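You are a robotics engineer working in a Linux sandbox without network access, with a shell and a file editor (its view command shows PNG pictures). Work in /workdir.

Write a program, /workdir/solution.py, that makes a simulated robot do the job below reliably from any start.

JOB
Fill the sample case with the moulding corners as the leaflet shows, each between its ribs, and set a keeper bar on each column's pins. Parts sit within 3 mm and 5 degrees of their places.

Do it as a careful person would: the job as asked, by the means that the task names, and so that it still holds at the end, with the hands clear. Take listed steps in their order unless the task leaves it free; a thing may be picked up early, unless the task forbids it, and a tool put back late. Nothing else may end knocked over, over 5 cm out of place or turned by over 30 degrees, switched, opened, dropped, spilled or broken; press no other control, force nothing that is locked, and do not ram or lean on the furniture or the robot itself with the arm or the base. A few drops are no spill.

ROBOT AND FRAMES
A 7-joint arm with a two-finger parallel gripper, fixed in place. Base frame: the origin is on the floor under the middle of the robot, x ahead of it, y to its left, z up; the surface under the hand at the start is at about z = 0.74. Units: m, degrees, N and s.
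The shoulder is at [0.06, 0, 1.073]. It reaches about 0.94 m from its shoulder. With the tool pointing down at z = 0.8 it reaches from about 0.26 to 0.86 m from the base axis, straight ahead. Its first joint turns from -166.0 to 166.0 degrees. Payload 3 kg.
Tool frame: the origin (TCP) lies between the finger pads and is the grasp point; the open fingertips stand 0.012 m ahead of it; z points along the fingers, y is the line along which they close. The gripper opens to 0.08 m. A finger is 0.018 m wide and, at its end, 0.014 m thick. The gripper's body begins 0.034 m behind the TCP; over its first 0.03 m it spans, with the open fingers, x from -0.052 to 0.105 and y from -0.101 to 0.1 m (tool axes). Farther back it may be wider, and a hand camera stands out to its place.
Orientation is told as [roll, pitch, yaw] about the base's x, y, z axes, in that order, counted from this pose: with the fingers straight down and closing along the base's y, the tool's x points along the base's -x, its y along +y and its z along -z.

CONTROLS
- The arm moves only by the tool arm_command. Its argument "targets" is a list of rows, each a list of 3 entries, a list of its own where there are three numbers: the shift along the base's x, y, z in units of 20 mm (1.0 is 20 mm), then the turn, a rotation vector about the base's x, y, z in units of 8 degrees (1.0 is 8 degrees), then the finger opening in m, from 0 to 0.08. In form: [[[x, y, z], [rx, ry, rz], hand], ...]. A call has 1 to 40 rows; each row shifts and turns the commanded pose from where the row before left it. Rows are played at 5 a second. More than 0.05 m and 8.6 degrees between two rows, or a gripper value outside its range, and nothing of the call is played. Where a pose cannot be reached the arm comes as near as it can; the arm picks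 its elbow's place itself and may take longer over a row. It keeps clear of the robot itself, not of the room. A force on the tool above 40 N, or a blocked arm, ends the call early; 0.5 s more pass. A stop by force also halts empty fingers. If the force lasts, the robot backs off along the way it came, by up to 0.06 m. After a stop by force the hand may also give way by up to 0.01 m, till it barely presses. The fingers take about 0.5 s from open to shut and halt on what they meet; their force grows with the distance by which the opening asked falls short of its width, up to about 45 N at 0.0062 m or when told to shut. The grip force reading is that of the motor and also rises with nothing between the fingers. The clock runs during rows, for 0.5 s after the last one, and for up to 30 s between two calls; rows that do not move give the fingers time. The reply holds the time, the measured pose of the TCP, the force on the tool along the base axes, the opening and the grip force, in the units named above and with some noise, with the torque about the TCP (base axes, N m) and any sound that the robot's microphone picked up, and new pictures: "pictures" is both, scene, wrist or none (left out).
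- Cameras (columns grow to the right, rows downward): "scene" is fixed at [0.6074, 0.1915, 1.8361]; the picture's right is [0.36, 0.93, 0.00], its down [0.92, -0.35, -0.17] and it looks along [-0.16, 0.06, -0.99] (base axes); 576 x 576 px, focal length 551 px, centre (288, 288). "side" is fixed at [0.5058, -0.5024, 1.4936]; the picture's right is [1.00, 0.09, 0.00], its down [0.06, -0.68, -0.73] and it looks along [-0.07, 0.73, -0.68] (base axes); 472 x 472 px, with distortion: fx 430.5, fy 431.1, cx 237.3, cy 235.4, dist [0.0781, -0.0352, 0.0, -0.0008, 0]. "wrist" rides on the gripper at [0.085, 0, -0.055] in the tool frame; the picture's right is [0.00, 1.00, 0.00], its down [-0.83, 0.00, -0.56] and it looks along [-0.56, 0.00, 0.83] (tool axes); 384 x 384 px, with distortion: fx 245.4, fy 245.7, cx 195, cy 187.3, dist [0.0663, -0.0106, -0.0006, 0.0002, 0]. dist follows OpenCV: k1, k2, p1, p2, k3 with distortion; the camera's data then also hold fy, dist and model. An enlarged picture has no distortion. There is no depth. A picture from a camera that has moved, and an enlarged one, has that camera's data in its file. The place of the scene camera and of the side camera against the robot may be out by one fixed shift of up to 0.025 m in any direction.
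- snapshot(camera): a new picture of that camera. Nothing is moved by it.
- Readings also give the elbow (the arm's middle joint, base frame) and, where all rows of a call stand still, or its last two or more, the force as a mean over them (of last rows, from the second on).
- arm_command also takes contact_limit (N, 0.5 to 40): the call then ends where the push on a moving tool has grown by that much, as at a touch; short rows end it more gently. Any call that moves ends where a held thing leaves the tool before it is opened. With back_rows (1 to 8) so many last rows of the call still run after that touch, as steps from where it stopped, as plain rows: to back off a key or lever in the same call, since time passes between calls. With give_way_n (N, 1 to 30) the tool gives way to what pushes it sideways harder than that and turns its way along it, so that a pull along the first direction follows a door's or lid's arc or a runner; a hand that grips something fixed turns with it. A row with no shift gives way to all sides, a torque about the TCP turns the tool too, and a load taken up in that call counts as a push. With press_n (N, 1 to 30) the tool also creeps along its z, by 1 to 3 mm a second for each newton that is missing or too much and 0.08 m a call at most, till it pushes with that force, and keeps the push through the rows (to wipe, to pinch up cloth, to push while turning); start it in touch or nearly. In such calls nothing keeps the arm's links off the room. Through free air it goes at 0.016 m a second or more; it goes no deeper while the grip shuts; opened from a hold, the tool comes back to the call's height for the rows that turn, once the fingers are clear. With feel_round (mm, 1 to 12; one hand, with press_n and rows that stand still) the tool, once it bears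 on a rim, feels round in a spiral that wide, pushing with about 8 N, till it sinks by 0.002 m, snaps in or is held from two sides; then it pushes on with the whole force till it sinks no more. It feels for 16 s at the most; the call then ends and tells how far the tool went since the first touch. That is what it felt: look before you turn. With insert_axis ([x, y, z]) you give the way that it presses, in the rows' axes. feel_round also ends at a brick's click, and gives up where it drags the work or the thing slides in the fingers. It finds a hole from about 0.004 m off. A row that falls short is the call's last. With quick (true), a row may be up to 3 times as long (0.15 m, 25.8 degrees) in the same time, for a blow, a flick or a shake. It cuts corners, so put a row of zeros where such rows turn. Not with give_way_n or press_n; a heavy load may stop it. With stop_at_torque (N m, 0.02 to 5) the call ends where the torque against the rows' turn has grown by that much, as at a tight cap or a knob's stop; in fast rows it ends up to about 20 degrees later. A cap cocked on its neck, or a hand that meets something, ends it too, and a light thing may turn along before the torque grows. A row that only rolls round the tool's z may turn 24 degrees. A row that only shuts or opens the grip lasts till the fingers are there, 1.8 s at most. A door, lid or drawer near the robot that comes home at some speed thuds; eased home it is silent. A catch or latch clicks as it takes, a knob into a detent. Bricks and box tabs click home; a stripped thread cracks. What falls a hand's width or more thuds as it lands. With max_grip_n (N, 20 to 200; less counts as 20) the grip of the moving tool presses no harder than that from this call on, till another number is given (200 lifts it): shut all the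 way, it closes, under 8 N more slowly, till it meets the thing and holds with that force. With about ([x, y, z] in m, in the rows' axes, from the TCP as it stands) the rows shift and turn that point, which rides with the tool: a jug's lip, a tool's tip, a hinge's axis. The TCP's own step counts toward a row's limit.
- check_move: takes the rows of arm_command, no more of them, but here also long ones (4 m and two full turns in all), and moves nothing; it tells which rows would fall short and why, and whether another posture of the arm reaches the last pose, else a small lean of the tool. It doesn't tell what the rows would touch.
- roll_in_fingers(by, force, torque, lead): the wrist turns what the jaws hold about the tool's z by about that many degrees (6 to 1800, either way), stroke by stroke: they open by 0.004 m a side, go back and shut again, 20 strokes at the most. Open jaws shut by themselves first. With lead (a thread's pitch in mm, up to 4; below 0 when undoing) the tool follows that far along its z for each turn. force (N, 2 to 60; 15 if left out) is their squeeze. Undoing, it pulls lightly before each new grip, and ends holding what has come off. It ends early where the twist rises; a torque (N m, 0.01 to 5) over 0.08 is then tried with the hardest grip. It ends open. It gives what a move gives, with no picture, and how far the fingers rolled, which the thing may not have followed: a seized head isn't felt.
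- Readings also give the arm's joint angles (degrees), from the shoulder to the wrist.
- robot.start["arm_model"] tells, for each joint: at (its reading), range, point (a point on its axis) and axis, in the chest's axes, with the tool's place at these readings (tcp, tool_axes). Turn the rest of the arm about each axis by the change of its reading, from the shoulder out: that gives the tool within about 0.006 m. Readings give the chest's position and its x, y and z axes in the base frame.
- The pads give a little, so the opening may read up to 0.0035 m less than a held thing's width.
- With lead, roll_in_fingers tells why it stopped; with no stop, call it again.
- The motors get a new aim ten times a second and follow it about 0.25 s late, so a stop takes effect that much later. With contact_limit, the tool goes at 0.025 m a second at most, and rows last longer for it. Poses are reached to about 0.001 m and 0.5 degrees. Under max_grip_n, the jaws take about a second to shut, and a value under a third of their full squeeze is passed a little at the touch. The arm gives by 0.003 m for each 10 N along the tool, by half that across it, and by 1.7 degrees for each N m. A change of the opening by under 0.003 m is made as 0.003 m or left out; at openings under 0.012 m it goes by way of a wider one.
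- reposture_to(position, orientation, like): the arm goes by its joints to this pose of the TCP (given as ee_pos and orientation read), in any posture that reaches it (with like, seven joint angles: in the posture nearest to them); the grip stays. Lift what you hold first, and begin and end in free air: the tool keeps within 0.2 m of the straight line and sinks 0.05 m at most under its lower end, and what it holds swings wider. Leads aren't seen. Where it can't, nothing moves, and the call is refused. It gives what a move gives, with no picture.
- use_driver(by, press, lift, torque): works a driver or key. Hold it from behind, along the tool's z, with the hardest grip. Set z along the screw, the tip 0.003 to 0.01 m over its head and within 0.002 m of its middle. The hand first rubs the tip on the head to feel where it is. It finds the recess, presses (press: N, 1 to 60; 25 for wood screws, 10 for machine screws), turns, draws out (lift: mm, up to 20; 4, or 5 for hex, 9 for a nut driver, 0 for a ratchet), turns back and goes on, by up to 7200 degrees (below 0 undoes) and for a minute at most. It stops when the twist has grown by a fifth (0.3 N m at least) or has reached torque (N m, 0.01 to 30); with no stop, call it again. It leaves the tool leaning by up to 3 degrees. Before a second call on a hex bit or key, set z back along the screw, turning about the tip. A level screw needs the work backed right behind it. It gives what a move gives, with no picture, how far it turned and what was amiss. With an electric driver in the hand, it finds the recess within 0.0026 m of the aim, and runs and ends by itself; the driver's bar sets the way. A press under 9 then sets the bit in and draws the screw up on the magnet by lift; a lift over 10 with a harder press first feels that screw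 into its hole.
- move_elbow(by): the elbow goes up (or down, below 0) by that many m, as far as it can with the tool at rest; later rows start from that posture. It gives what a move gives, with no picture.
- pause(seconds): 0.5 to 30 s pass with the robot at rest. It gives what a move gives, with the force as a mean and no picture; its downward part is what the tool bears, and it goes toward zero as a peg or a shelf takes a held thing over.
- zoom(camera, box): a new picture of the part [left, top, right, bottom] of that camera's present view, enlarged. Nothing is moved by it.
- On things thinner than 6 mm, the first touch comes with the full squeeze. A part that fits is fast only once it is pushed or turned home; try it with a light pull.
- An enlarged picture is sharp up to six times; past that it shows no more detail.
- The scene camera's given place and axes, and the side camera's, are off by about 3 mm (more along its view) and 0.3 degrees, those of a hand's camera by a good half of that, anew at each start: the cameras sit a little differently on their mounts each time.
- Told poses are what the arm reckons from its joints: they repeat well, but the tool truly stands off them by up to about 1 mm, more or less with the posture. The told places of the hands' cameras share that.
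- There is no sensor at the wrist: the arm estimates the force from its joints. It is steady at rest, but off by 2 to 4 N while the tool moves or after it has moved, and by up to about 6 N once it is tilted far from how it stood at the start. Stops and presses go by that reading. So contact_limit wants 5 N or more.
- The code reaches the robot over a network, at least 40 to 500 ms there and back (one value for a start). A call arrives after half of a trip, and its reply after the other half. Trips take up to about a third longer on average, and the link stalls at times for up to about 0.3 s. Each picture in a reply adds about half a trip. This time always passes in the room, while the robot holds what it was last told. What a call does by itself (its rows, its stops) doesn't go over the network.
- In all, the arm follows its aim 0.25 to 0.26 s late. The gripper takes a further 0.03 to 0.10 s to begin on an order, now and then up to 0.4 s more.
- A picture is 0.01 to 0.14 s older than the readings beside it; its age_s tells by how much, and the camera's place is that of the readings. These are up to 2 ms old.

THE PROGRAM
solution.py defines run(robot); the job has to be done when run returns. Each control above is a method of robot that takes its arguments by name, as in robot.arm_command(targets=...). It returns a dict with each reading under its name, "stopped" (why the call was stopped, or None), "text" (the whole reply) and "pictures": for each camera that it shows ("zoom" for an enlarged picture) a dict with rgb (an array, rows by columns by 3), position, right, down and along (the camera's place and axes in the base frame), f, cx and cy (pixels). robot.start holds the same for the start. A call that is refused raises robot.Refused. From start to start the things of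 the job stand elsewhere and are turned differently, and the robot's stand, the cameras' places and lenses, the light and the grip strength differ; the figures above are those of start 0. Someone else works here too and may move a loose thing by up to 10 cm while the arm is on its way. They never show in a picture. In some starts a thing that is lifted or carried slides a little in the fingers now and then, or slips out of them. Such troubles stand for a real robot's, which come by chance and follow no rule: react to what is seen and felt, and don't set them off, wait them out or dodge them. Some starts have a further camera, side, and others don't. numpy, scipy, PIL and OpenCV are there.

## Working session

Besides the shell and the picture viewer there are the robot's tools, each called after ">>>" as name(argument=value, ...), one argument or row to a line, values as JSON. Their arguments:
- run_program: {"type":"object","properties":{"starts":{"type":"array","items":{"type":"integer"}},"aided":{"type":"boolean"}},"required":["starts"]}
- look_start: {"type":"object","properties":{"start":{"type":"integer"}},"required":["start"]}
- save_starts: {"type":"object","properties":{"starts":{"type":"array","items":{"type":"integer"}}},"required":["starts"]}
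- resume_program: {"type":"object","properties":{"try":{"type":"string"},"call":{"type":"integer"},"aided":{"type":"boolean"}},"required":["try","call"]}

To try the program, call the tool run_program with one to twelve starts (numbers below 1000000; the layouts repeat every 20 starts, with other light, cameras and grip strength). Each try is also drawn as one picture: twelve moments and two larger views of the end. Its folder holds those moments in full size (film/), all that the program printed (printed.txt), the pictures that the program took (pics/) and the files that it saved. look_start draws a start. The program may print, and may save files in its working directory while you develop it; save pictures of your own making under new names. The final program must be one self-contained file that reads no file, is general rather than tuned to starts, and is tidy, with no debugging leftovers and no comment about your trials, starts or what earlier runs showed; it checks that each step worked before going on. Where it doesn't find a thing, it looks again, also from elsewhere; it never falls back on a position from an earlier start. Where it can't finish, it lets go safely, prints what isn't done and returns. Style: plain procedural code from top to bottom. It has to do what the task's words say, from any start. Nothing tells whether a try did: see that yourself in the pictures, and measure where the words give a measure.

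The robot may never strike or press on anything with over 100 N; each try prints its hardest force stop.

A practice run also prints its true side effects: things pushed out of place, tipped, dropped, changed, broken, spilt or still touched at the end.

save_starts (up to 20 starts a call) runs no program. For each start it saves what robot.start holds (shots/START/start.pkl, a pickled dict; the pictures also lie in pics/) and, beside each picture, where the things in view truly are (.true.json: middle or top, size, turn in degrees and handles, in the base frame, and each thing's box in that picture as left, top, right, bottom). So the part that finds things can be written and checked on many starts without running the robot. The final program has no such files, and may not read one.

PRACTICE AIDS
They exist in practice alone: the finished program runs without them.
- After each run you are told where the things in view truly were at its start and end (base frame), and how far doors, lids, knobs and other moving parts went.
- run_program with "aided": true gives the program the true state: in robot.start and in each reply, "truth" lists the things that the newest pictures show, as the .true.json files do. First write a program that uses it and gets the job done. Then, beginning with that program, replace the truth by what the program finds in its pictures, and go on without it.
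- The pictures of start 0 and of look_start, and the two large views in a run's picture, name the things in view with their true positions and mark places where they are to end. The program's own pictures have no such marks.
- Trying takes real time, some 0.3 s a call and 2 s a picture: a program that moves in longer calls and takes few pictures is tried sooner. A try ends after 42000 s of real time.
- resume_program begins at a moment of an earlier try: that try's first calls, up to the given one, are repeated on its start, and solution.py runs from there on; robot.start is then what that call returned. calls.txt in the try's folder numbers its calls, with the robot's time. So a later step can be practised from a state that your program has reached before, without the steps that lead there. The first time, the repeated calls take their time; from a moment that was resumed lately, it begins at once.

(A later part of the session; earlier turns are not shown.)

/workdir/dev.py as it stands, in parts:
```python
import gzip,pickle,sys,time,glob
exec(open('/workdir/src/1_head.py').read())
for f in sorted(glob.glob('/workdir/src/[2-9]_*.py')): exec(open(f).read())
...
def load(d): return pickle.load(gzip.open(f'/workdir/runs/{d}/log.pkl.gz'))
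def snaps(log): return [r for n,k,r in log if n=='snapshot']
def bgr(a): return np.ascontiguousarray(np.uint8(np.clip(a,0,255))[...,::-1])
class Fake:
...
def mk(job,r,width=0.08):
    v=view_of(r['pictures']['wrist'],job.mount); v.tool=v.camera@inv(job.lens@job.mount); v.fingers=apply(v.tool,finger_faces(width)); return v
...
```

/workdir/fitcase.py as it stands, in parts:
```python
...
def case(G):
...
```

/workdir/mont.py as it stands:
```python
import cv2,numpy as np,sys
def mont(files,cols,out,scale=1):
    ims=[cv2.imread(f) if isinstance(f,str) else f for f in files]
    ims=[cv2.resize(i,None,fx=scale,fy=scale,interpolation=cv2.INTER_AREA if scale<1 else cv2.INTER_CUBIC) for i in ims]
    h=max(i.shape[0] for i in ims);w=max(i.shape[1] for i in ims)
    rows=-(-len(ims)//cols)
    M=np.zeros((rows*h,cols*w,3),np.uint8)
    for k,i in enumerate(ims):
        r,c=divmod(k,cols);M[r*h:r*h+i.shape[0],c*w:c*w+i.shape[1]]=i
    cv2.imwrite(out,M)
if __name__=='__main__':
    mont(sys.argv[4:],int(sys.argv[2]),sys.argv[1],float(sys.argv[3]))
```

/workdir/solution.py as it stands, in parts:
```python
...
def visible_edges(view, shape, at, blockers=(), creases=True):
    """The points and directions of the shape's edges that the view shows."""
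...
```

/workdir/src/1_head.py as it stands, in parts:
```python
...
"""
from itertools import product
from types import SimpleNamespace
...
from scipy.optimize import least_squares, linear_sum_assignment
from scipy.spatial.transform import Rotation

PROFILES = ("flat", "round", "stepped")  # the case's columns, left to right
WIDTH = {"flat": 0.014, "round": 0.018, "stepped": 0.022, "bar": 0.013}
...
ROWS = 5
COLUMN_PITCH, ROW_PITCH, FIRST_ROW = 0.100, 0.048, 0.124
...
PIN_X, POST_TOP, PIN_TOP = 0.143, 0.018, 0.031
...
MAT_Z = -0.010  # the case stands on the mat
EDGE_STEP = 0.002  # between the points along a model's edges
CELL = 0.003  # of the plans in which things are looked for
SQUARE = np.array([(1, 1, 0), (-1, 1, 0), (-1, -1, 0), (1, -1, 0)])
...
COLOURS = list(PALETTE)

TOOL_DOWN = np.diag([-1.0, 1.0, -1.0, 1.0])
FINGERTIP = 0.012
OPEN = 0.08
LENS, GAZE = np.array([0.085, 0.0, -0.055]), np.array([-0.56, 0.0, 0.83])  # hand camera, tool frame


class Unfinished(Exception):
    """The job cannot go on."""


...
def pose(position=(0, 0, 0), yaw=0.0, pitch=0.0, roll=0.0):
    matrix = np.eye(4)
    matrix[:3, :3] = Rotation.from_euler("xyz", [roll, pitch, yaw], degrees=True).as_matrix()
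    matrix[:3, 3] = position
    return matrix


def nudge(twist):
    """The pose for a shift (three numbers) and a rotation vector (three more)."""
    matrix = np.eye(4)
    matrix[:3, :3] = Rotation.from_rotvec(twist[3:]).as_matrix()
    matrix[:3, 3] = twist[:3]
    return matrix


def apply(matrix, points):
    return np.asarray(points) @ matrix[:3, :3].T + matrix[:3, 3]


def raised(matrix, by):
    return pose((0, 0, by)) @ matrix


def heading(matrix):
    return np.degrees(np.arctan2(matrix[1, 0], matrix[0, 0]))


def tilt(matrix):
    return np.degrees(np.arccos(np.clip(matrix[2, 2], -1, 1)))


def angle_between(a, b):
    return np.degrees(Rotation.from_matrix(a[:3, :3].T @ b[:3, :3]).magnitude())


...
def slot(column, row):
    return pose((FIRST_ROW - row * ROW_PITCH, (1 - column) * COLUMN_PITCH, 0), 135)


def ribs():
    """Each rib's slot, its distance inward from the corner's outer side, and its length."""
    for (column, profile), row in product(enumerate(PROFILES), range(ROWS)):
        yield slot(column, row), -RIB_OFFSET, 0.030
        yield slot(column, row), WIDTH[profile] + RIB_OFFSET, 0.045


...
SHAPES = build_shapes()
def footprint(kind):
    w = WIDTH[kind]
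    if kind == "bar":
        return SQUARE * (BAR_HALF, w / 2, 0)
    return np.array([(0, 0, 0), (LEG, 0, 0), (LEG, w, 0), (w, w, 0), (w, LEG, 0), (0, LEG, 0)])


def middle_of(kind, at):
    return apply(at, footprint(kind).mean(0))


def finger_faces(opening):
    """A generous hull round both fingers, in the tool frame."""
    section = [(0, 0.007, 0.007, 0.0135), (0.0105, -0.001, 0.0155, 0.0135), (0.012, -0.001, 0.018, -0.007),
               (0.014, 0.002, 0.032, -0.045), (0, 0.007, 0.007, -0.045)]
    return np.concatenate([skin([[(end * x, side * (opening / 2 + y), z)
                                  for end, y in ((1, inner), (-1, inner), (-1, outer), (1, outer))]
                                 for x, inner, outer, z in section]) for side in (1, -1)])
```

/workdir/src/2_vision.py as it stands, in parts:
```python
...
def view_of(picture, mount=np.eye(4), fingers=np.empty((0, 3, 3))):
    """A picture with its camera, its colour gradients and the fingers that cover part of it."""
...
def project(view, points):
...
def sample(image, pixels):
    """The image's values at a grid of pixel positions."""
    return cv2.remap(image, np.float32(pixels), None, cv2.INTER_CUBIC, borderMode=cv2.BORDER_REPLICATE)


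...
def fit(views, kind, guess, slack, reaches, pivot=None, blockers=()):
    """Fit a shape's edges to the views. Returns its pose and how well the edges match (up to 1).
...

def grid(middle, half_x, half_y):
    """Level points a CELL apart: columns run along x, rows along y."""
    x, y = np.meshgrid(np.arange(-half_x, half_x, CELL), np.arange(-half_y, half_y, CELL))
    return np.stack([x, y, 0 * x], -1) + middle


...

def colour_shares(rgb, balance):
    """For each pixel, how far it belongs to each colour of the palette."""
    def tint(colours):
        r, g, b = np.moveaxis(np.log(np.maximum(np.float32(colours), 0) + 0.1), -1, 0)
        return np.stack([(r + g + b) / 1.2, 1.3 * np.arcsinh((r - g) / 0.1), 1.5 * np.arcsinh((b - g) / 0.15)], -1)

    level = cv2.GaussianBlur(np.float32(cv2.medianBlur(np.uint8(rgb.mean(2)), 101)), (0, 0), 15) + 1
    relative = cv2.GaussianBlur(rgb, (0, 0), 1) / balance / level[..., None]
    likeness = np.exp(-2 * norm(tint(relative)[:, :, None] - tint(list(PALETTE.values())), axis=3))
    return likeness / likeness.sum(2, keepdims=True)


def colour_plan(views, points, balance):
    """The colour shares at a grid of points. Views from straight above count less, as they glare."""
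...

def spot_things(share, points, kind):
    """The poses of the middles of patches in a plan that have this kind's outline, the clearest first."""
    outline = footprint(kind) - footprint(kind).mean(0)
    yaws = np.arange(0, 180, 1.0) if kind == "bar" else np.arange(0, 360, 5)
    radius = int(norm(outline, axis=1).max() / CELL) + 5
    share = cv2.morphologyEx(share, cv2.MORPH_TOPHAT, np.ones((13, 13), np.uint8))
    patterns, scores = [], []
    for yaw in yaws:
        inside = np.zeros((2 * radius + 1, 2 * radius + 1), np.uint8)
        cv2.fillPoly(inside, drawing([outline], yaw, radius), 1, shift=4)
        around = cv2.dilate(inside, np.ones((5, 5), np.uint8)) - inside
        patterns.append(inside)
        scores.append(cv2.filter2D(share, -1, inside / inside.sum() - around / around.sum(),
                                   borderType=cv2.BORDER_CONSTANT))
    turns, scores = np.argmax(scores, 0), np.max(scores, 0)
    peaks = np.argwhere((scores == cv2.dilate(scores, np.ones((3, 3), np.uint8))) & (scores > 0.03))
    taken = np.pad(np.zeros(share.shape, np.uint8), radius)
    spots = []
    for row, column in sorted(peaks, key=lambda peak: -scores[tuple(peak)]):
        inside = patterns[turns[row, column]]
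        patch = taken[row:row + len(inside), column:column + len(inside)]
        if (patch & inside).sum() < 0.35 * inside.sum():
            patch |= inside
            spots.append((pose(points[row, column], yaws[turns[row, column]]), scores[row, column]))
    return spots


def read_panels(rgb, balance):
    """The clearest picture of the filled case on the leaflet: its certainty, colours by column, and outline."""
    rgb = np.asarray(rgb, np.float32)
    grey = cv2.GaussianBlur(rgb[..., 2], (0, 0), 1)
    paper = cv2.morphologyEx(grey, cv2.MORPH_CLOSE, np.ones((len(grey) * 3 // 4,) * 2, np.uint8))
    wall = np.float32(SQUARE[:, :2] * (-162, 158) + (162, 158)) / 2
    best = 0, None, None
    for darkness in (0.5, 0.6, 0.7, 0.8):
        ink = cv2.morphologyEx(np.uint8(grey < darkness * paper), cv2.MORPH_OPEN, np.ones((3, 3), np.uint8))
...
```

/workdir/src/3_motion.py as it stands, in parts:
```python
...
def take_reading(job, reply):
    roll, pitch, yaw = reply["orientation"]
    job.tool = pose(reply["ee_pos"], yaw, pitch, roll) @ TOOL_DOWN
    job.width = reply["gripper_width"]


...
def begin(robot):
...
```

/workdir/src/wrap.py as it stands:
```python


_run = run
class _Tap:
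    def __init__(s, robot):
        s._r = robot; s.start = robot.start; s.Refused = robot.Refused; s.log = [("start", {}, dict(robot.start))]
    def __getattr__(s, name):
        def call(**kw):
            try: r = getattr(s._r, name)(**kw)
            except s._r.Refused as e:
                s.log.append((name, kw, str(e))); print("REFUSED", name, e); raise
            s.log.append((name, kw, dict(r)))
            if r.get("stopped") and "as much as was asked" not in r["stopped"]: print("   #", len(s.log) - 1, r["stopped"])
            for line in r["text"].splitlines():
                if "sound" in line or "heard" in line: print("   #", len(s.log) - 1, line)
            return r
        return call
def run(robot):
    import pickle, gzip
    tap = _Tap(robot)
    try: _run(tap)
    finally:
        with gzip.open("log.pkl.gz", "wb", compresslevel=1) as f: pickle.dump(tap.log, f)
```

```bash
cd /workdir && python - <<'EOF'
s=open('src/2_vision.py').read()
a=s.index('def grid'); b=s.index('def colour_shares')
s=s[:a]+'''def grid(middle, half_x, half_y, cell=CELL):
    """Level points: columns run along x, rows along y."""
    x, y = np.meshgrid(np.arange(-half_x, half_x, cell), np.arange(-half_y, half_y, cell))
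    return np.stack([x, y, 0 * x], -1) + middle


def drawing(outlines, yaw, radius, cell=CELL):
    """Turned outlines in the sixteenths of a cell that OpenCV draws with, for a pattern of this radius."""
    return [np.int32((apply(pose(yaw=yaw), outline)[:, :2] / cell + radius) * 16) for outline in outlines]


def spot_case(view, around, half):
    """The case's rough pose, from the pattern of its wooden ribs and walls; None if it is not distinct."""
    def thin_lines(image):
        return cv2.GaussianBlur(image, (0, 0), 1) - cv2.GaussianBlur(image, (0, 0), 2.5)

    radius, cell = 80, 0.003
    points = grid(around, half, half, cell)
    plan = sample(view.rgb, project(view, points))
    wood = np.clip(100 * thin_lines((plan[..., 0] - plan[..., 2]) / (plan.sum(2) + 60)), -1, 1)
    lines = [apply(at, [(length, v, 0), (v, v, 0), (v, length, 0)]) for at, v, length in ribs()]
    lines.append(SQUARE[[0, 1, 2, 3, 0]] * (0.159, 0.155, 0))
    matches = []
    for yaw in np.arange(0, 360, 1.5):
        pattern = np.zeros((2 * radius + 1, 2 * radius + 1), np.uint8)
        cv2.polylines(pattern, drawing(lines, yaw, radius, cell), False, 255, 1, cv2.LINE_AA, 4)
        pattern = thin_lines(np.float32(pattern))
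        _, score, _, (x, y) = cv2.minMaxLoc(cv2.matchTemplate(wood, pattern / abs(pattern).sum(), cv2.TM_CCORR))
        matches.append((score, yaw, points[y + radius, x + radius]))
    score, yaw, middle = max(matches)
    rival = max(other for other, turn, _ in matches if abs((turn - yaw + 180) % 360 - 180) > 20)
    return raised(pose(middle, yaw), -0.004) if score > max(0.15, 1.4 * rival) else None


'''+s[b:]
a=s.index('def spot_things'); b=s.index('def read_panels')
s=s[:a]+'''def peaks_of(scores, least):
    """The rows and columns of the local maxima, highest first."""
    peaks = np.argwhere((scores == cv2.dilate(scores, np.ones((5, 5), np.uint8))) & (scores > least))
    return sorted(map(tuple, peaks), key=lambda peak: -scores[peak])


def spot_corners(share, points):
    """The poses of the middles of L-shaped patches in one colour's plan, the clearest first."""
    outline, radius = footprint("round") - footprint("round").mean(0), 28
    share = cv2.morphologyEx(share, cv2.MORPH_TOPHAT, np.ones((19, 19), np.uint8))
    patterns, scores = [], []
    for yaw in range(0, 360, 5):
        inside = np.zeros((2 * radius + 1, 2 * radius + 1), np.uint8)
        cv2.fillPoly(inside, drawing([outline], yaw, radius), 1, shift=4)
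        around = cv2.dilate(inside, np.ones((7, 7), np.uint8)) - inside
        patterns.append(inside)
        scores.append(cv2.filter2D(share, -1, inside / inside.sum() - around / around.sum(),
                                   borderType=cv2.BORDER_CONSTANT))
    turns, taken, spots = np.argmax(scores, 0), np.pad(np.zeros(share.shape, np.uint8), radius), []
    for row, column in peaks_of(np.max(scores, 0), 0.15):
        inside = patterns[turns[row, column]]
        patch = taken[row:row + len(inside), column:column + len(inside)]
        if (patch & inside).sum() < 0.35 * inside.sum():
            patch |= inside
            spots.append(pose(points[row, column], 5 * turns[row, column]))
    return spots


def spot_bars(wood, points):
    """The poses of strips of wood with a hole at either end, the clearest first."""
    rim = np.uint8(abs(norm(np.mgrid[-3:4, -3:4], axis=0) * CELL - 0.0048) < 0.001)
    holes = cv2.erode(wood, rim) - wood
    spots = []
    for a, b in combinations(peaks_of(holes, 0.02)[:60], 2):
        way = points[b] - points[a]
        strip = wood[tuple(np.int32(np.linspace(a, b, 40) + 0.5).T)].mean()
        if abs(norm(way) - 2 * PIN_X) < 0.012 and strip > 0.35:
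            spots.append((strip * min(holes[a], holes[b]), points[a] + way / 2, np.arctan2(way[1], way[0])))
    return [pose(middle, np.degrees(yaw)) for _, middle, yaw in sorted(spots, key=lambda spot: -spot[0])]


'''+s[b:]
open('src/2_vision.py','w').write(s)
s=open('src/1_head.py').read()
s=s.replace("CELL = 0.003","CELL = 0.002").replace("from itertools import product","from itertools import combinations, product")
open('src/1_head.py','w').write(s)
EOF
cat > t3.py <<'EOF'
from dev import *
cal=pickle.load(open('cal.pkl','rb')); rec=pickle.load(open('rec.pkl','rb'))
ims=[]
for s in cal:
    S=snaps(load(f'007_start{s}')); felt=[r[6] for r in rec if r[0]==s][0]; bal=felt/felt.mean()
    job=SimpleNamespace(); job.mount,job.case,job.lens=cal[s]
    V=[mk(job,r) for r in S[6:]]
    pts=grid((0,0,MAT_Z),.3,.57); t=time.time(); plan=colour_plan(V,apply(job.case,pts+(0,0,.01)),bal)
    wood=plan[...,5];rim = np.uint8(abs(norm(np.mgrid[-3:4, -3:4], axis=0) * CELL - 0.0048) < 0.001); holes = cv2.erode(wood, rim) - wood
    print(s,[(round(float(holes[p]),2),*map(int,pts[p][:2]*1000)) for p in peaks_of(holes,.02)[:9]],len(peaks_of(holes,.02)))
    ims.append(bgr(np.dstack([wood*255]*3)))
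    for k in (0,5):
        kinds=['bar'] if k==5 else PROFILES; line=''
        for spot in (spot_bars if k==5 else spot_corners)(plan[...,k],pts)[:6]:
            F=[fit(V,p,job.case@spot@pose(-footprint(p).mean(0)),(4,4,1,1,1,4),(5,4,3,2,1.5,1.5)) for p in kinds]
            line+=f' | '+' '.join(f'{f[1]:.2f}' for f in F)
            if k==5 and F[0][1]>.4: line+=str((inv(job.case)@F[0][0])[:3,3])
        print(f'  {COLOURS[k]:6}',line)
    print(time.time()-t)
mont(ims,6,'v/c.png',1)
EOF
python t3.py
```

```text
4 [(0.65, -143, -397), (0.59, 142, -397), (0.56, -143, 412), (0.52, 142, -435), (0.52, -143, -435), (0.51, 142, 412), (0.04, 270, 66), (0.04, 242, 342), (0.03, 4, -443)] 19
  black   | 0.55 0.72 0.08 | 0.47 0.13 0.59 | 0.63 0.40 0.17 | 0.03 0.00 0.01 | -0.04 -0.00 0.01 | 0.17 0.25 0.17
  wood    | 0.78[-0.0002 -0.3983 -0.0105] | 0.73[-0.0003 -0.4364 -0.011 ] | 0.82[ 0.0001  0.4128 -0.0112]
1.7526311874389648
8 [(0.57, 142, -397), (0.53, 142, 412), (0.52, -143, 412), (0.51, -143, -397), (0.49, 142, -435), (0.39, -143, -435), (0.07, 284, 158), (0.05, -111, -155), (0.05, 244, 424)] 34
  black   | 0.45 0.15 0.57 | 0.54 0.75 0.28 | 0.66 0.38 0.22 | -0.02 -0.03 0.00 | 0.06 0.07 0.07 | -0.03 0.01 -0.03
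  wood    | 0.74[ 0.0001 -0.3982 -0.0109] | 0.81[ 0.0004  0.4129 -0.0114] | 0.73[ 0.     -0.4362 -0.0112] | 0.07 | 0.03 | -0.00
1.70125150680542
1 [(0.59, -143, 412), (0.54, 142, 412), (0.52, 142, -397), (0.44, 142, -435), (0.42, -143, -397), (0.35, -143, -435), (0.08, 280, 160), (0.05, -115, -155), (0.04, 258, 92)] 13
  black   | 0.53 0.71 0.21 | 0.00 -0.05 0.53 | 0.12 0.15 0.03 | 0.56 0.49 0.13 | 0.44 0.42 0.40 | 0.40 0.42 0.33
  wood    | 0.83[-0.0001  0.4128 -0.0108] | 0.76[ 0.0003 -0.3983 -0.0106] | 0.72[ 0.0001 -0.4362 -0.0109] | 0.06
1.6117331981658936
12 [(0.66, -143, 412), (0.62, 142, 412), (0.49, -141, -397), (0.43, 142, -397), (0.4, 142, -435), (0.28, -141, -435), (0.06, 298, 304), (0.05, 254, 334), (0.05, 244, 426)] 24
  black   | 0.57 0.69 0.14 | 0.21 -0.00 0.54 | 0.62 0.45 -0.02 | 0.12 -0.03 0.01 | 0.32 0.41 0.32 | 0.30 0.38 0.31
  wood    | 0.83[-0.0003  0.4129 -0.0112] | 0.75[ 0.0004 -0.3981 -0.0105] | 0.72[ 0.0005 -0.4363 -0.0111] | -0.02 | -0.04
1.651597261428833
13 [(0.66, -143, -397), (0.6, 142, -397), (0.55, -141, 412), (0.54, 142, 412), (0.54, -143, -435), (0.52, 142, -435), (0.04, 254, 334), (0.03, 222, 406), (0.03, 260, 322)] 13
  black   | 0.53 0.75 0.13 | -0.00 0.03 0.61 | 0.57 0.48 0.04 | 0.18 0.19 0.06 | 0.12 0.07 0.00 | 0.03 0.04 0.06
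  wood    | 0.80[-0.0004 -0.3983 -0.0108] | 0.82[ 0.0003  0.413  -0.011 ] | 0.77[-0.0005 -0.4364 -0.0112]
1.6577494144439697
14 [(0.58, 142, 412), (0.5, -141, -397), (0.48, -143, 412), (0.42, -141, -435), (0.34, 142, -397), (0.29, 142, -435), (0.07, 182, 364), (0.05, 252, -95), (0.04, 182, 350)] 44
  black   | 0.57 0.74 0.09 | 0.31 0.15 0.59 | 0.66 0.32 0.14 | 0.03 0.01 0.02 | -0.08 -0.04 0.02
  wood    | 0.82[ 0.0001  0.4127 -0.0111] | 0.82[ 0.0007 -0.3984 -0.0109] | 0.77[ 0.0007 -0.4365 -0.0113] | -0.01 | 0.01 | -0.00
1.6521110534667969
```

```bash
cd /workdir && python - <<'EOF'
from dev import *
for s in (4,8,1,12,13,14):
    L=load(f'007_start{s}'); job=begin(Fake(L[0][2])); E=[]
    for n,k,r in L[1:]:
        if n=='arm_command': take_reading(job,r)
        else:
            l=inv(job.tool)@view_of(r['pictures']['wrist']).camera; d=l@inv(job.lens)
            E.append(np.r_[d[:3,3]*1000,Rotation.from_matrix(d[:3,:3]).as_rotvec(degrees=True)])
    print(s,np.mean(E,0).round(2),np.std(E,0).round(2))
L=pickle.load(open('runs/006_start18/log.pkl','rb')); E=[]
for e in L:
    if 'dist' not in e['pic'] or e['pic']['rgb'].shape[0]!=384: continue
    r,p,y=e['ori']; l=inv(pose(e['ee'],y,p,r)@TOOL_DOWN)@view_of(e['pic']).camera
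    if not E: l0=l
    d=l@inv(l0); E.append(np.r_[d[:3,3]*1000,Rotation.from_matrix(d[:3,:3]).as_rotvec(degrees=True)])
print(np.std(E,0).round(2),[e['tag'] for e in L])
EOF
```

```text
4 [-0.38  0.34  0.07  0.02  0.    0.03] [0.23 0.17 0.18 0.03 0.05 0.04]
8 [-0.38  0.17  0.23 -0.04  0.02 -0.01] [0.2  0.23 0.22 0.03 0.03 0.04]
1 [-0.17  0.06  0.06  0.03 -0.04  0.  ] [0.16 0.1  0.15 0.03 0.05 0.03]
12 [ 0.11 -0.27  0.07  0.01  0.05  0.04] [0.18 0.29 0.2  0.04 0.06 0.03]
13 [ 0.02  0.05  0.    0.04  0.07 -0.03] [0.12 0.15 0.11 0.05 0.04 0.05]
14 [-0.14  0.28 -0.05  0.01 -0.    0.  ] [0.16 0.18 0.09 0.05 0.04 0.03]
[0.17 0.18 0.15 0.04 0.03 0.04] ['pre', 'grip', 'held', 'low', 'in', 'after', 'pre', 'grip', 'held', 'low', 'in', 'after', 'pre', 'grip', 'held', 'low', 'in', 'after', 'pre', 'grip', 'held', 'low', 'in', 'after', 'pre', 'grip', 'held', 'low', 'in', 'after', 'box', 'box', 'leaf']
```

```bash
cd /workdir && python - <<'EOF'
from dev import *
for s in range(20):
    st=pickle.load(open(f'shots/{s}/start.pkl','rb')); print(s,st['ee_pos'],st['orientation'],list(st['pictures']),st['chest position'],st['arm_model']['point'][1])
EOF
```

```text
0 [0.2506, 0.4001, 1.0267] [0.0, 0.0, 0.0] ['scene', 'wrist', 'side'] [-0.0001, -0.0, 1.0732] [0.06, 0.0, 0.0]
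1 [0.2239, 0.3801, 1.0523] [0.0, 0.0, 0.0] ['scene', 'wrist', 'side'] [0.0, 0.0001, 1.0732] [0.06, 0.0, 0.0]
2 [0.1026, 0.4071, 1.0236] [0.1, 0.0, 0.1] ['scene', 'wrist', 'side'] [-0.0001, -0.0001, 1.0731] [0.06, 0.0, 0.0]
3 [0.3419, 0.3851, 1.0402] [0.1, 0.0, -0.1] ['scene', 'wrist', 'side'] [0.0001, -0.0, 1.0729] [0.06, 0.0, 0.0]
4 [0.0226, 0.4575, 1.0941] [0.0, 0.0, 0.0] ['scene', 'wrist', 'side'] [-0.0001, 0.0, 1.073] [0.06, 0.0, 0.0]
5 [0.1418, 0.3499, 1.0787] [0.0, 0.1, 0.0] ['scene', 'wrist', 'side'] [0.0, 0.0, 1.073] [0.06, 0.0, 0.0]
6 [0.0179, 0.389, 1.0316] [0.0, -0.1, 0.1] ['scene', 'wrist', 'side'] [0.0, -0.0002, 1.0729] [0.06, 0.0, 0.0]
7 [0.4699, 0.0271, 0.9967] [-0.1, 0.0, 0.1] ['scene', 'wrist', 'side'] [-0.0001, 0.0, 1.073] [0.06, 0.0, 0.0]
8 [0.2709, 0.4765, 1.0036] [0.0, 0.0, 0.0] ['scene', 'wrist', 'side'] [-0.0001, -0.0001, 1.073] [0.06, 0.0, 0.0]
9 [0.1032, 0.4435, 1.0332] [0.0, 0.0, 0.0] ['scene', 'wrist', 'side'] [-0.0001, -0.0, 1.0731] [0.06, 0.0, 0.0]
10 [0.0294, 0.3882, 1.032] [0.1, 0.1, -0.2] ['scene', 'wrist', 'side'] [0.0, 0.0002, 1.0729] [0.06, 0.0, 0.0]
11 [0.0722, 0.4261, 1.0952] [0.1, 0.0, 0.0] ['scene', 'wrist', 'side'] [-0.0, 0.0001, 1.073] [0.06, 0.0, 0.0]
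12 [0.3863, 0.139, 1.0969] [0.0, 0.0, 0.0] ['scene', 'wrist', 'side'] [0.0, 0.0, 1.0731] [0.06, 0.0, 0.0]
13 [0.3958, 0.396, 1.0112] [-0.1, 0.0, 0.1] ['scene', 'wrist', 'side'] [0.0001, -0.0001, 1.0729] [0.06, 0.0, 0.0]
14 [0.4763, 0.2801, 1.0419] [0.0, 0.0, 0.1] ['scene', 'wrist', 'side'] [0.0, 0.0, 1.0731] [0.06, 0.0, 0.0]
15 [0.1713, 0.455, 0.9915] [-0.1, 0.0, 0.0] ['scene', 'wrist', 'side'] [-0.0001, -0.0001, 1.0729] [0.06, 0.0, 0.0]
16 [0.4462, -0.1909, 1.0644] [0.0, 0.0, -0.1] ['scene', 'wrist', 'side'] [-0.0001, -0.0001, 1.0729] [0.06, 0.0, 0.0]
17 [0.3846, -0.0174, 1.0869] [0.0, 0.0, 0.1] ['scene', 'wrist', 'side'] [-0.0001, 0.0001, 1.073] [0.06, 0.0, 0.0]
18 [0.3542, 0.3322, 1.0356] [0.0, 0.0, 0.1] ['scene', 'wrist', 'side'] [0.0, 0.0002, 1.0731] [0.06, 0.0, 0.0]
19 [0.425, 0.2344, 1.0222] [0.0, 0.0, 0.0] ['scene', 'wrist', 'side'] [-0.0001, -0.0001, 1.0729] [0.06, 0.0, 0.0]
```

```bash
cd /workdir && python - <<'EOF'
s=open('src/1_head.py').read()
s=s.replace('''class Unfinished(Exception):
    """The job cannot go on."""
''','''class Setback(Exception):
    """A step has not worked and can be tried again."""


class Unfinished(Exception):
    """The job cannot go on."""
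''')
s=s.replace('''FINGERTIP = 0.012
OPEN = 0.08
''','''OPEN = 0.08
TRAVEL = 0.080  # height of the empty hand over the felt
''')
s=s.replace('''def finger_faces''','''def mismatch(kind, a, b):
    """The most that any corner of the outline differs between two poses."""
    return norm(apply(a, footprint(kind)) - apply(b, footprint(kind)), axis=1).max()


def finger_faces''')
open('src/1_head.py','w').write(s)
EOF
cat > src/3_motion.py <<'EOF'
# ---------------------------------------------------------------- moving

def take_reading(job, reply):
    roll, pitch, yaw = reply["orientation"]
    job.tool = pose(reply["ee_pos"], yaw, pitch, roll) @ TOOL_DOWN
    job.width = reply["gripper_width"]


def wrist_turn(job, tool):
    """The tool's heading from the arm's, counted through the range of the last joint, and the arm's."""
    x, y, _ = tool[:3, 3] - job.shoulder
    bearing = np.degrees(np.arctan2(y, x))
    return (heading(tool @ TOOL_DOWN) - bearing + 135) % 360 - 135, bearing


def reachable(job, tool):
    """Whether the arm gets there without being stretched, folded up or at the end of its last joint."""
    local = apply(inv(tool), job.shoulder)
    span = np.hypot(norm(local[:2]) - norm(job.wrist[:2]), local[2] - job.wrist[2])
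    return 0.19 < span < job.arm_length - 0.015 and -105 < wrist_turn(job, tool)[0] < 195


def straight_line(job, start, goal, step):
    """The poses that lead from one to the other, the wrist turning the way that its range allows."""
    def coordinates(tool):
        roll, pitch, _ = Rotation.from_matrix((tool @ TOOL_DOWN)[:3, :3]).as_euler("xyz", degrees=True)
        return np.r_[tool[:3, 3], sum(wrist_turn(job, tool)), pitch, roll]

    a, b = coordinates(start), coordinates(goal)
    count = int(max(norm((b - a)[:3]) / step, norm((b - a)[3:]) / 7)) + 1
    return [pose(c[:3], *c[3:]) @ TOOL_DOWN for c in np.linspace(a, b, count + 1)[1:]]


def move(job, *goals, step=0.025, opening=None, **options):
    """Go through these poses in straight lines. Returns whether the hand got there."""
    job.opening = job.opening if opening is None else opening
    path = [job.aim]
    for goal in goals:
        path += straight_line(job, path[-1], goal, step)
    path.append(path[-1])
    rows = [[((b - a)[:3, 3] / 0.02).tolist(),
             (Rotation.from_matrix(b[:3, :3] @ a[:3, :3].T).as_rotvec(degrees=True) / 8).tolist(),
             float(job.opening)] for a, b in zip(path, path[1:])]
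    for first in range(0, len(rows), 40):
        reply = job.robot.arm_command(targets=rows[first:first + 40], **options)
        take_reading(job, reply)
        if reply["stopped"]:
            break
    error = inv(path[-1]) @ job.tool
    if reply["stopped"] or norm(error[:3, 3]) > 0.005:
        job.aim = job.tool
        return False
    # Rows count from the commanded pose, which is not told: take it as halfway between aim and reading.
    job.aim = path[-1] @ nudge(np.r_[error[:3, 3], Rotation.from_matrix(error[:3, :3]).as_rotvec()] / 2)
    return True


def at_height(job, tool, height):
    return raised(tool, job.case[2, 3] + height - tool[2, 3])


def rise(job, height=TRAVEL):
    if job.tool[2, 3] < job.case[2, 3] + height - 0.005:
        move(job, raised(job.aim, 0.005), at_height(job, job.aim, height), step=0.015)


def look(job):
    picture = job.robot.snapshot(camera="wrist")["pictures"]["wrist"]
    return view_of(picture, job.mount, apply(job.tool, finger_faces(job.width)))


def look_at(job, *sights):
    """Views with the empty hand; a sight is a point of the case frame, a distance, a yaw and a pitch."""
    rise(job)
    views = []
    for point, distance, yaw, pitch in sights:
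        tools = [pose(apply(job.case, point), heading(job.case) + yaw, pitch + change)
                 @ TOOL_DOWN @ pose(-LENS - distance * GAZE) for change in sorted(range(-40, 25, 5), key=abs)]
        tools = [tool for tool in tools if reachable(job, tool) and clear_of_backdrop(job, tool)]
        if tools and move(job, tools[0], step=0.04, opening=OPEN):
            views.append(look(job))
    return views


def clear_of_backdrop(job, tool):
    """Whether the hand keeps off the leaflet, which leans back behind the case, and the carton beside it."""
    x, y, z = apply(inv(job.case) @ tool, HAND_POINTS).T
    in_leaflet = (x > 0.2 + 0.55 * z) & (abs(y) < 0.26) & (z < 0.27)
    in_carton = (x > 0.19) & (y > 0.2) & (z < 0.034)
    return not (in_leaflet | in_carton).any()


EOF
cat > src/4_finding.py <<'EOF'
# ---------------------------------------------------------------- finding things

def locate_case(job):
    """Find the case from afar, then from close by. If that fails, swing the arm aside and look again."""
    pictures = job.robot.start["pictures"]
    for bearing in (None, 0, 50, -30):
        if bearing is not None:
            move(job, pose(yaw=bearing) @ pose((0.42, 0, 1.06), pitch=-15) @ TOOL_DOWN)
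            pictures = {name: job.robot.snapshot(camera=name)["pictures"][name] for name in pictures}
        for picture in pictures.values():
            job.case = spot_case(view_of(picture), (0.3, 0, 0.765), 0.9)
            views = [] if job.case is None else look_at(job, ((0.02, 0, 0), 0.30, 0, 20))
            guess = spot_case(views[0], raised(job.case, 0.004)[:3, 3], 0.32) if views else None
            if guess is not None:
                job.case, match = fit(views, "case", guess, (5, 5, 10, 1, 1, 2), (5, 4, 3, 2, 2, 1.5))
                if match > 0.4:
                    return views[0]
    raise Unfinished("the sample case is nowhere to be seen")


def calibrate(job, overview):
    """See the case from several sides and solve for its pose and for how the hand camera sits on its mount."""
    felt = np.median(sample(overview.rgb, project(overview, apply(job.case, grid(0, 0.12, 0.12)))), (0, 1))
    job.balance = felt / felt.mean()
    views = [overview] + look_at(job, ((0.06, 0.03, 0), 0.17, -50, 0), ((-0.05, 0, 0), 0.16, 0, 20),
                                 ((0, -0.05, 0), 0.17, 50, 0), ((0, 0.05, 0), 0.17, 130, 0))
    told = [view.camera for view in views]
    level = pose(job.case[:3, 3], heading(job.case))
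    scale = np.array([0.002] * 3 + [0.004] * 3 + [0.01] * 3 + [0.002, 0.002, 0.02])

    def errors(change, targets):
        job.mount, job.case = nudge((change * scale)[:6]), level @ nudge((change * scale)[6:])
        for view, camera in zip(views, told):
            view.camera = camera @ job.mount
        return np.concatenate([change] + [(project(view, apply(job.case, points)) - pixels).ravel() * weight
                                          for view, points, pixels, weight in targets])

    for reach in (8, 5, 3):
        targets, matches = [], []
        for view in views:
            at, match = fit([view], "case", job.case, (4, 4, 4, 1, 1, 1), (reach, reach, 4, 3, 2, 1.5))
            points = visible_edges(view, SHAPES["case"], at)[0][::20]
            targets.append((view, points, project(view, apply(at, points)), 8 * match ** 2 / len(points) ** 0.5))
            matches.append(match)
        errors(least_squares(errors, np.zeros(12), args=[targets]).x, targets)
    print("calibrated", np.round(matches, 2), job.mount[:3, 3].round(4), job.case[:3, 3].round(4), heading(job.case).round(2))  #DEV
    if len(views) < 3 or np.median(matches) < 0.4:
        raise Unfinished("the ribs of the case cannot be made out")


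def read_leaflet(job):
    """The colours of each column from far to near, read twice: from the whole leaflet and enlarged."""
    for y, distance, pitch in ((0, 0.32, -20), (-0.06, 0.30, -10), (0.06, 0.30, -20), (0, 0.38, -25)):
        for view in look_at(job, ((0.27, y, 0.09), distance, 0, pitch)):
            _, colours, outline = read_panels(view.rgb, job.balance)
            if colours:
                middle, half = outline.mean(0), 0.75 * np.ptp(outline, axis=0).max()
                box = np.clip(np.r_[middle - half, middle + half], 0, len(view.rgb)).astype(int).tolist()
                enlarged = job.robot.zoom(camera="wrist", box=box)["pictures"]["zoom"]
                certainty, again, _ = read_panels(enlarged["rgb"], job.balance)
                print("leaflet", round(float(certainty), 2), again == colours)  #DEV
                if certainty > 0.15 and again == colours:
                    return colours
    raise Unfinished("the leaflet cannot be read")


def meshes_near(job, point, but):
    """The meshes of the things round a point, which may hide something there."""
    return [apply(other.at, SHAPES[other.kind].faces) for other in job.things
            if other is not but and not other.lost
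            and (other.kind == "bar" or norm(middle_of(other.kind, other.at) - point) < 0.16)]


def guesses(job, views, middle, halves, levels):
    """Rough poses for the lost things, from the colours in a part of the case frame at these heights."""
    lost = [thing for thing in job.things if thing.lost]
    for level in levels:
        points = grid((*middle[:2], level), *halves)
        plan = colour_plan(views, apply(job.case, points + (0, 0, 0.01)), job.balance)
        plan[(points[..., 0] > 0.21) & (abs(points[..., 1]) < 0.24)] = 0  # the pictures on the leaflet
        for colour in {thing.colour for thing in lost}:
            k = COLOURS.index(colour)
            if colour == "wood":
                spots = spot_bars(plan[..., k], points)
            else:
                spots = spot_corners(plan[..., k] * (plan[..., :ROWS].argmax(2) == k), points)
            for thing, spot in product(lost, spots[:7]):
                if thing.colour == colour:
                    yield thing, job.case @ spot @ pose(-footprint(thing.kind).mean(0))


def identify(job, views, candidates, slack):
    """Fit the lost things from these rough poses and note each where it matches best."""
    fits = [(*fit(views, thing.kind, guess, slack, (6, 5, 4, 3, 2, 2, 1.5, 1.5),
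                  blockers=meshes_near(job, guess[:3, 3], thing)), thing) for thing, guess in candidates]
    for at, match, thing in sorted(fits, key=lambda entry: -entry[1]):
        taken = any(norm(middle_of(other.kind, other.at) - middle_of(thing.kind, at)) < 0.011
                    for other in job.things if not other.lost)
        if thing.lost and match > GOOD_MATCH and not taken:
            backward = thing.kind == "bar" and at[:3, 0] @ job.case[:3, 0] < 0
            thing.at, thing.lost = at @ pose(yaw=180 * backward), False
            thing.match = match  #DEV


def survey(job, turn):
    """Look over the mat for the lost things; from the second turn on also round it and from other sides."""
    places = [(-0.09, 0.3), (0.02, 0.3), (0.13, 0.3), (0.13, -0.3), (0.02, -0.3), (-0.09, -0.3)]
    if turn:
        places = [(x * sign, y) for y, sign in ((0.42, 1), (0.22, -1), (0, 1), (-0.22, -1), (-0.42, 1))
                  for x in (-0.13, 0, 0.13)]
    views = look_at(job, *[((x, y, 0), 0.24, (0, 35, -35)[turn % 3], 15) for x, y in places])
    candidates = guesses(job, views, (0, 0), (0.31, 0.6), LEVELS if turn else [MAT_Z])
    identify(job, views, candidates, TUMBLED if turn else LYING)


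def search(job, thing):
    """Find a thing again: round the place where it was last, then everywhere."""
    thing.lost = True
    if thing.at is not None:
        middle = middle_of(thing.kind, inv(job.case) @ thing.at) * (1, 1, 0)
        if thing.kind == "bar":
            sights = [(middle + (x, 0, 0), 0.25, yaw, 15) for x, yaw in ((-0.1, -35), (-0.06, 35), (0.1, 35), (0.14, -35))]
        else:
            sights = [(middle, 0.22, yaw, 10) for yaw in (-55, 15, 85)]
        views = look_at(job, *sights)
        if views:
            identify(job, views, [(thing, thing.at), *guesses(job, views, middle, (0.26, 0.2), LEVELS)], TUMBLED)
    for turn in (1, 2, 3):
        if thing.lost:
            survey(job, turn)
    if thing.lost:
        raise Unfinished(f"the {thing.name} is nowhere to be seen")
    print("   found", report(job, thing.at), round(thing.match, 2))  #DEV


EOF
cat > src/5_grasp.py <<'EOF'
# ---------------------------------------------------------------- choosing a grip

def grips(kind):
    """Tool poses in the thing's frame, each with a cost. The camera overlooks the leg's or the bar's end."""
    w = WIDTH[kind]
    if kind == "bar":
        holds = [(0, (-0.073, 0, 0.013), 0), (1, (0.073, 0, 0.013), 180)]
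    else:
        holds = [(300 * abs(u - 0.042) + flip / 60, position, yaw + flip)
                 for u, flip in product((0.042, 0.047, 0.052, 0.037), (0, 180))
                 for position, yaw in (((u, w / 2, 0.0175), 180), ((w / 2, u, 0.0175), 270))]
    for (cost, position, yaw), lean in product(holds, range(-35, 21, 5)):
        yield cost + abs(lean) / 5, raised(pose(position, yaw, lean), 0.00012 * abs(lean)) @ TOOL_DOWN


def finger_room(job, tool, kind, obstacles):
    """How far each finger can stand off the thing at this pose; below zero where the hand does not fit."""
    if not (reachable(job, tool) and reachable(job, at_height(job, tool, TRAVEL)) and clear_of_backdrop(job, tool)):
        return -1
    if apply(inv(job.case) @ tool, HAND_POINTS)[:, 2].min() < 0.005:
        return -1
    local = apply(inv(tool), obstacles)
    if any(((local > low) & (local < high)).all(1).any() for low, high in HAND_BOXES + [[-0.002], [0.002]]):
        return -1
    _, y, z = local[(abs(local[:, 0]) < 0.011) & (local[:, 2] < 0.0105)].T
    thickness = np.interp(z, (-0.034, -0.007, 0.012), (0.028, 0.017, 0.014))
    return np.min(abs(y) - thickness - WIDTH[kind] / 2, initial=0.02)


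def free_places(job, thing):
    """Poses on the mat, beside the case, where the thing can be set down for a new grip."""
    others = [apply(other.at, SHAPES[other.kind].points[::5]) for other in job.things
              if other is not thing and not other.lost]
    crowd = cKDTree(np.concatenate([apply(job.case, SHAPES["case"].points), *others])[:, :2])
    yaw, xs = (0, [0]) if thing.kind == "bar" else (135, np.arange(-0.09, 0.14, 0.02))
    places = [job.case @ pose((x, side * y, MAT_Z), yaw) for x, y, side in product(xs, (0.223, 0.275, 0.328), (1, -1))]
    places = [at for at in places if crowd.query(apply(at, SHAPES[thing.kind].points)[:, :2])[0].min() > 0.012]
    return sorted(places, key=lambda at: norm(at[:3, 3] - job.tool[:3, 3]) + 2 * abs(norm(at[:2, 3]) - 0.55))


def obstacles_for(job, thing):
    """Points on the other things, and on what stands higher in the case than its ribs."""
    case = SHAPES["case"].points
    return np.concatenate([apply(job.case, case[case[:, 2] > 0.007])] + [
        apply(other.at, SHAPES[other.kind].points[::2]) for other in job.things if other is not thing and not other.lost])


def choose_grip(job, thing):
    """The best grip, the opening to come down with, and where to: the seat, or else a free place on the mat."""
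    obstacles = obstacles_for(job, thing)
    picks = []
    for cost, grip in grips(thing.kind):
        tool = thing.at @ grip
        # The jaws right a thing that lies on a slant, so the hand need not roll all the way with it.
        roll = np.degrees(np.arcsin(tool[2, 1]))
        for share in (0, 0.5, 1) if abs(roll) > 3 else (0,):
            righted = grip @ pose(roll=share * roll)
            room = finger_room(job, thing.at @ righted, thing.kind, obstacles)
            if room > 0.002:
                picks.append((cost + 600 * max(0, 0.011 - room) + share * abs(roll) / 5, grip, righted, room))
                break
    for goal in [job.case @ thing.seat] + free_places(job, thing):
        options = [(cost + 600 * max(0, 0.008 - room_there), righted, room) for cost, grip, righted, room in picks
                   if (room_there := finger_room(job, goal @ grip, thing.kind, obstacles)) > 0.003]
        if options:
            _, grip, room = min(options, key=lambda option: option[0])
            return grip, WIDTH[thing.kind] + np.clip(room, 0.004, 0.018), goal
    raise Setback("the hand finds no room to take it")


EOF
cat > src/6_job.py <<'EOF'
# ---------------------------------------------------------------- picking and placing

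def report(job, at):  #DEV
    local = inv(job.case) @ at  #DEV
    return f"{(local[:3, 3] * 1000).round(1)} yaw {heading(local):.1f} tilt {tilt(local):.1f}"  #DEV
def twist(d):  #DEV
    return f"{(d[:3, 3] * 1000).round(1)} {Rotation.from_matrix(d[:3, :3]).as_rotvec(degrees=True).round(1)}"  #DEV
def holding(job):
    return job.opening == 0 and job.width > 0.005


def steer(job, kind, grip, goal):
    """Correct the hand until a thing in this grip is where it is meant to be."""
    for _ in range(5):
        if mismatch(kind, job.tool @ inv(grip), goal) < 0.0008:
            return
        move(job, goal @ grip)


def pick(job, thing):
    """Look at the thing from close by and take it. Returns the grip and the pose to bring it to."""
    for _ in range(4):
        grip, opening, goal = choose_grip(job, thing)
        expected = thing.at
        if not move(job, at_height(job, expected @ grip, TRAVEL), step=0.035, opening=opening):
            raise Setback("the hand did not get over it")
        views, thing.lost = [look(job)], True
        middle = middle_of(thing.kind, inv(job.case) @ expected)
        identify(job, views, [(thing, expected), *guesses(job, views, middle, (0.1, 0.1), middle[2:])], LYING)
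        if thing.lost:
            raise Setback("it is no longer where it was")
        print(thing.name, report(job, thing.at), f"m {thing.match:.2f} d {1000 * mismatch(thing.kind, expected, thing.at):.1f} grip", (grip[:3, 3] * 1000).round(), heading(grip @ TOOL_DOWN).round(), tilt(grip @ TOOL_DOWN).round(), round(opening, 3))  #DEV
        if norm((thing.at @ grip - expected @ grip)[:3, 3]) < 0.004 and angle_between(thing.at, expected) < 4:
            break
    else:
        raise Setback("it is somewhere else at every look")

    tool = thing.at @ grip
    if not move(job, tool, step=0.01, contact_limit=8):
        raise Setback("the fingers met something on the way down")
    if norm((job.tool - tool)[:3, 3]) > 0.0006:
        move(job, tool)
    move(job, opening=0)
    if not -0.003 < job.width - WIDTH[thing.kind] < 0.0015:
        felt_width = job.width
        move(job, opening=max(opening, job.width + 0.006))
        raise Setback(f"the jaws closed to {1000 * felt_width:.0f} mm")
    return grip, goal


def see_grip(job, thing, view, grip):
    """How the thing really sits in the fingers: it may have slid along them or tipped."""
    tries = [fit([view], thing.kind, job.tool @ pose((slide, 0, 0), pitch=tip) @ inv(grip), (5, 0.7, 3, 2, 5, 1),
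                 (10, 8, 5, 3, 2, 1.5), pivot=job.tool)
             for slide, tip in product((0, -0.006, 0.006, -0.012, 0.012), (0, -8, 8))]
    at, match = max(tries, key=lambda entry: entry[1])
    print(f"   w {job.width * 1000:.1f} held m {match:.2f}", twist(inv(job.tool) @ at @ grip), end="")  #DEV
    if match < FAIR_MATCH:
        raise Setback("it cannot be made out in the fingers")
    return inv(at) @ job.tool


def carry(job, thing, grip, *goals, **options):
    """Move the held thing through these poses. Returns whether it got there."""
    arrived = move(job, *[goal @ grip for goal in goals], **options)
    thing.at = job.tool @ inv(grip)
    if not holding(job):
        raise Setback("it slipped out of the fingers")
    return arrived


def place(job, thing, grip, goal):
    """Bring the held thing over the goal, line it up by sight, lower it till it bears and let go."""
    high, low = (0.060, PIN_TOP + 0.006) if thing.kind == "bar" else (0.045, 0.012)
    if not carry(job, thing, grip, raised(thing.at, 0.008), at_height(job, thing.at, high), at_height(job, goal, high)):
        raise Setback("the arm was stopped on the way")
    for _ in range(4):
        grip = see_grip(job, thing, look(job), grip)
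        carry(job, thing, grip, at_height(job, goal, high), at_height(job, goal, low), step=0.01, contact_limit=8)
        view = look(job)
        grip = see_grip(job, thing, view, grip)
        covered = [apply(job.tool @ inv(grip), SHAPES[thing.kind].faces), *meshes_near(job, job.tool[:3, 3], thing)]
        case, match = fit([view], "case", job.case, (1.5, 1.5, 1, 0.01, 0.01, 0.2), (4, 3, 2, 1.5),
                          pivot=goal, blockers=covered)
        target = case @ inv(job.case) @ goal if match > FAIR_MATCH else goal
        print(f"\n   case m {match:.2f}", twist(inv(goal) @ target), end="")  #DEV
        steer(job, thing.kind, grip, at_height(job, target, low))
        print(f" steer {1000 * mismatch(thing.kind, job.tool @ inv(grip), at_height(job, target, low)):.1f}", end="")  #DEV
        carry(job, thing, grip, raised(target, -0.003), step=0.0015, contact_limit=7)
        print(" down", twist(inv(target) @ thing.at))  #DEV
        if thing.at[2, 3] < target[2, 3] + 0.0025:
            move(job, opening=WIDTH[thing.kind] + 0.006)
            thing.at = target
            return
        carry(job, thing, grip, at_height(job, goal, high), step=0.01)
    raise Setback("it does not go down into its place")


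def put_aside(job, thing):
    """Lower whatever is still in the fingers onto a free place, let go, and lift the hand clear."""
    if holding(job):
        rise(job)
        grip = inv(at_height(job, thing.at, 0)) @ at_height(job, job.tool, 0.0175)
        obstacles = obstacles_for(job, thing)
        tools = [at @ grip for at in free_places(job, thing) if finger_room(job, at @ grip, thing.kind, obstacles) > 0.003]
        if tools:
            move(job, at_height(job, tools[0], TRAVEL))
        move(job, at_height(job, job.aim, MAT_Z), step=0.004, contact_limit=7)
        thing.at = job.tool @ inv(grip)
        move(job, opening=job.width + 0.008)
    rise(job)


def seated(job, thing):
    return not thing.lost and mismatch(thing.kind, thing.at, job.case @ thing.seat) < 0.003


def confirm(job, things, views):
    """Measure where these things lie, starting from where they were; those that are not there are lost."""
    for thing in things:
        thing.at, match = fit(views, thing.kind, thing.at, (2, 2, 2, 2, 2, 2), (5, 4, 3, 2, 1.5, 1.5),
                              blockers=meshes_near(job, thing.at[:3, 3], thing))
        thing.lost = match < FAIR_MATCH
        print(f"   check {thing.name} m {match:.2f} off {1000 * mismatch(thing.kind, thing.at, job.case @ thing.seat):.1f}", twist(inv(job.case @ thing.seat) @ thing.at))  #DEV


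def install(job, thing):
    """Get one thing onto its seat, starting over from a fresh look whenever a step fails."""
    for attempt in range(10):
        if attempt or thing.lost:
            search(job, thing)
        try:
            if not seated(job, thing):
                place(job, thing, *pick(job, thing))
                rise(job)
                confirm(job, [thing], [look(job)])
        except Setback as setback:
            print(f"{thing.name}: {setback}")
            put_aside(job, thing)
            thing.lost = True
        if seated(job, thing):
            return
    raise Unfinished(f"the {thing.name} could not be seated")


def install_all(job, things):
    """Seat these things in their order, then look over the case and redo what is not right."""
    for _ in range(3):
        for thing in things:
            install(job, thing)
        confirm(job, things, look_at(job, *[((x, y, 0), 0.2, yaw, 10) for x, y, yaw in (
            (-0.05, -0.07, 30), (0.09, -0.07, 0), (0.09, 0.07, 0), (-0.05, 0.07, -30))]))
        if all(seated(job, thing) for thing in things):
            return
    raise Unfinished("not everything stays in its place")


# ---------------------------------------------------------------- the job

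def begin(robot):
    """What the steps share: the robot, the arm's measures, the last reading and what has been found."""
    model = robot.start["arm_model"]
    joints = np.array(model["point"])
    job = SimpleNamespace(robot=robot, opening=OPEN, mount=np.eye(4), balance=None, case=None, things=[],
                          shoulder=robot.start["chest position"] + joints[1],
                          arm_length=norm(joints[3] - joints[1]) + norm(joints[5] - joints[3]),
                          wrist=np.array(model["tool_axes"]) @ (joints[5] - model["tcp"]))
    take_reading(job, robot.start)
    job.aim = job.tool
    return job


def run(robot):
    job = begin(robot)
    try:
        calibrate(job, locate_case(job))
        corners = [SimpleNamespace(name=f"{profile} {colour} corner", kind=profile, colour=colour,
                                   seat=slot(column, row), at=None, lost=True)
                   for column, (profile, colours) in enumerate(zip(PROFILES, read_leaflet(job)))
                   for row, colour in enumerate(colours)]
        bars = [SimpleNamespace(name=f"keeper bar for the {profile} column", kind="bar", colour="wood",
                                seat=pose((0, (1 - column) * COLUMN_PITCH, POST_TOP)), at=None, lost=True)
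                for column, profile in enumerate(PROFILES)]
        job.things = corners + bars
        survey(job, 0)
        print("survey", [round(t.match, 2) if not t.lost else None for t in job.things])  #DEV
        install_all(job, corners)
        install_all(job, corners + bars)
        print("Done: the 15 corners and the 3 keeper bars are in place.")
    except (Unfinished, robot.Refused) as reason:
        left = [thing for thing in job.things if not seated(job, thing)]
        if left:
            put_aside(job, left[0])
        print(f"Stopped: {reason}. Not in place: {', '.join(thing.name for thing in left) or 'everything'}.")
EOF
python - <<'EOF'
s=open('/workdir/src/1_head.py').read()
s=s.replace('''  # hand camera, tool frame
''','''  # hand camera, tool frame
HAND_BOXES = np.array([[(-0.052, -0.101, -0.1), (0.052, 0.101, -0.034)],  # the gripper's body
                       [(0.052, -0.05, -0.1), (0.105, 0.05, -0.040)]])  # the camera
HAND_POINTS = np.array([point for box in HAND_BOXES for point in product(*np.linspace(*box, 4).T)])
''')
s=s.replace('''TOOL_DOWN = ''','''LEVELS = (MAT_Z - 0.003, 0.003, 0.017)  # where a thing may lie: mat or table, felt or ribs, other things
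LYING, TUMBLED = (5, 5, 1, 1, 1, 5), (5, 5, 8, 10, 10, 6)  # how far a rough pose may be off, mm and degrees
GOOD_MATCH, FAIR_MATCH = 0.4, 0.3  # of edges, to find a thing and to follow it

TOOL_DOWN = ''',1)
s=s.replace("from scipy.spatial.transform","from scipy.spatial import cKDTree\nfrom scipy.spatial.transform")
open('/workdir/src/1_head.py','w').write(s)
EOF
cat > build.sh <<'EOF'
#!/bin/bash
cd /workdir
if [ "$1" = final ]; then cat src/[1-9]_*.py | grep -v '#DEV$' > solution.py; else cat src/[1-9]_*.py src/wrap.py > solution.py; fi
python -c "import ast;ast.parse(open('solution.py').read())"; wc -l solution.py
EOF
chmod +x build.sh; ./build.sh; python -m pyflakes solution.py 2>&1 | head
```

```text
974 solution.py
python3.13: No module named pyflakes
```

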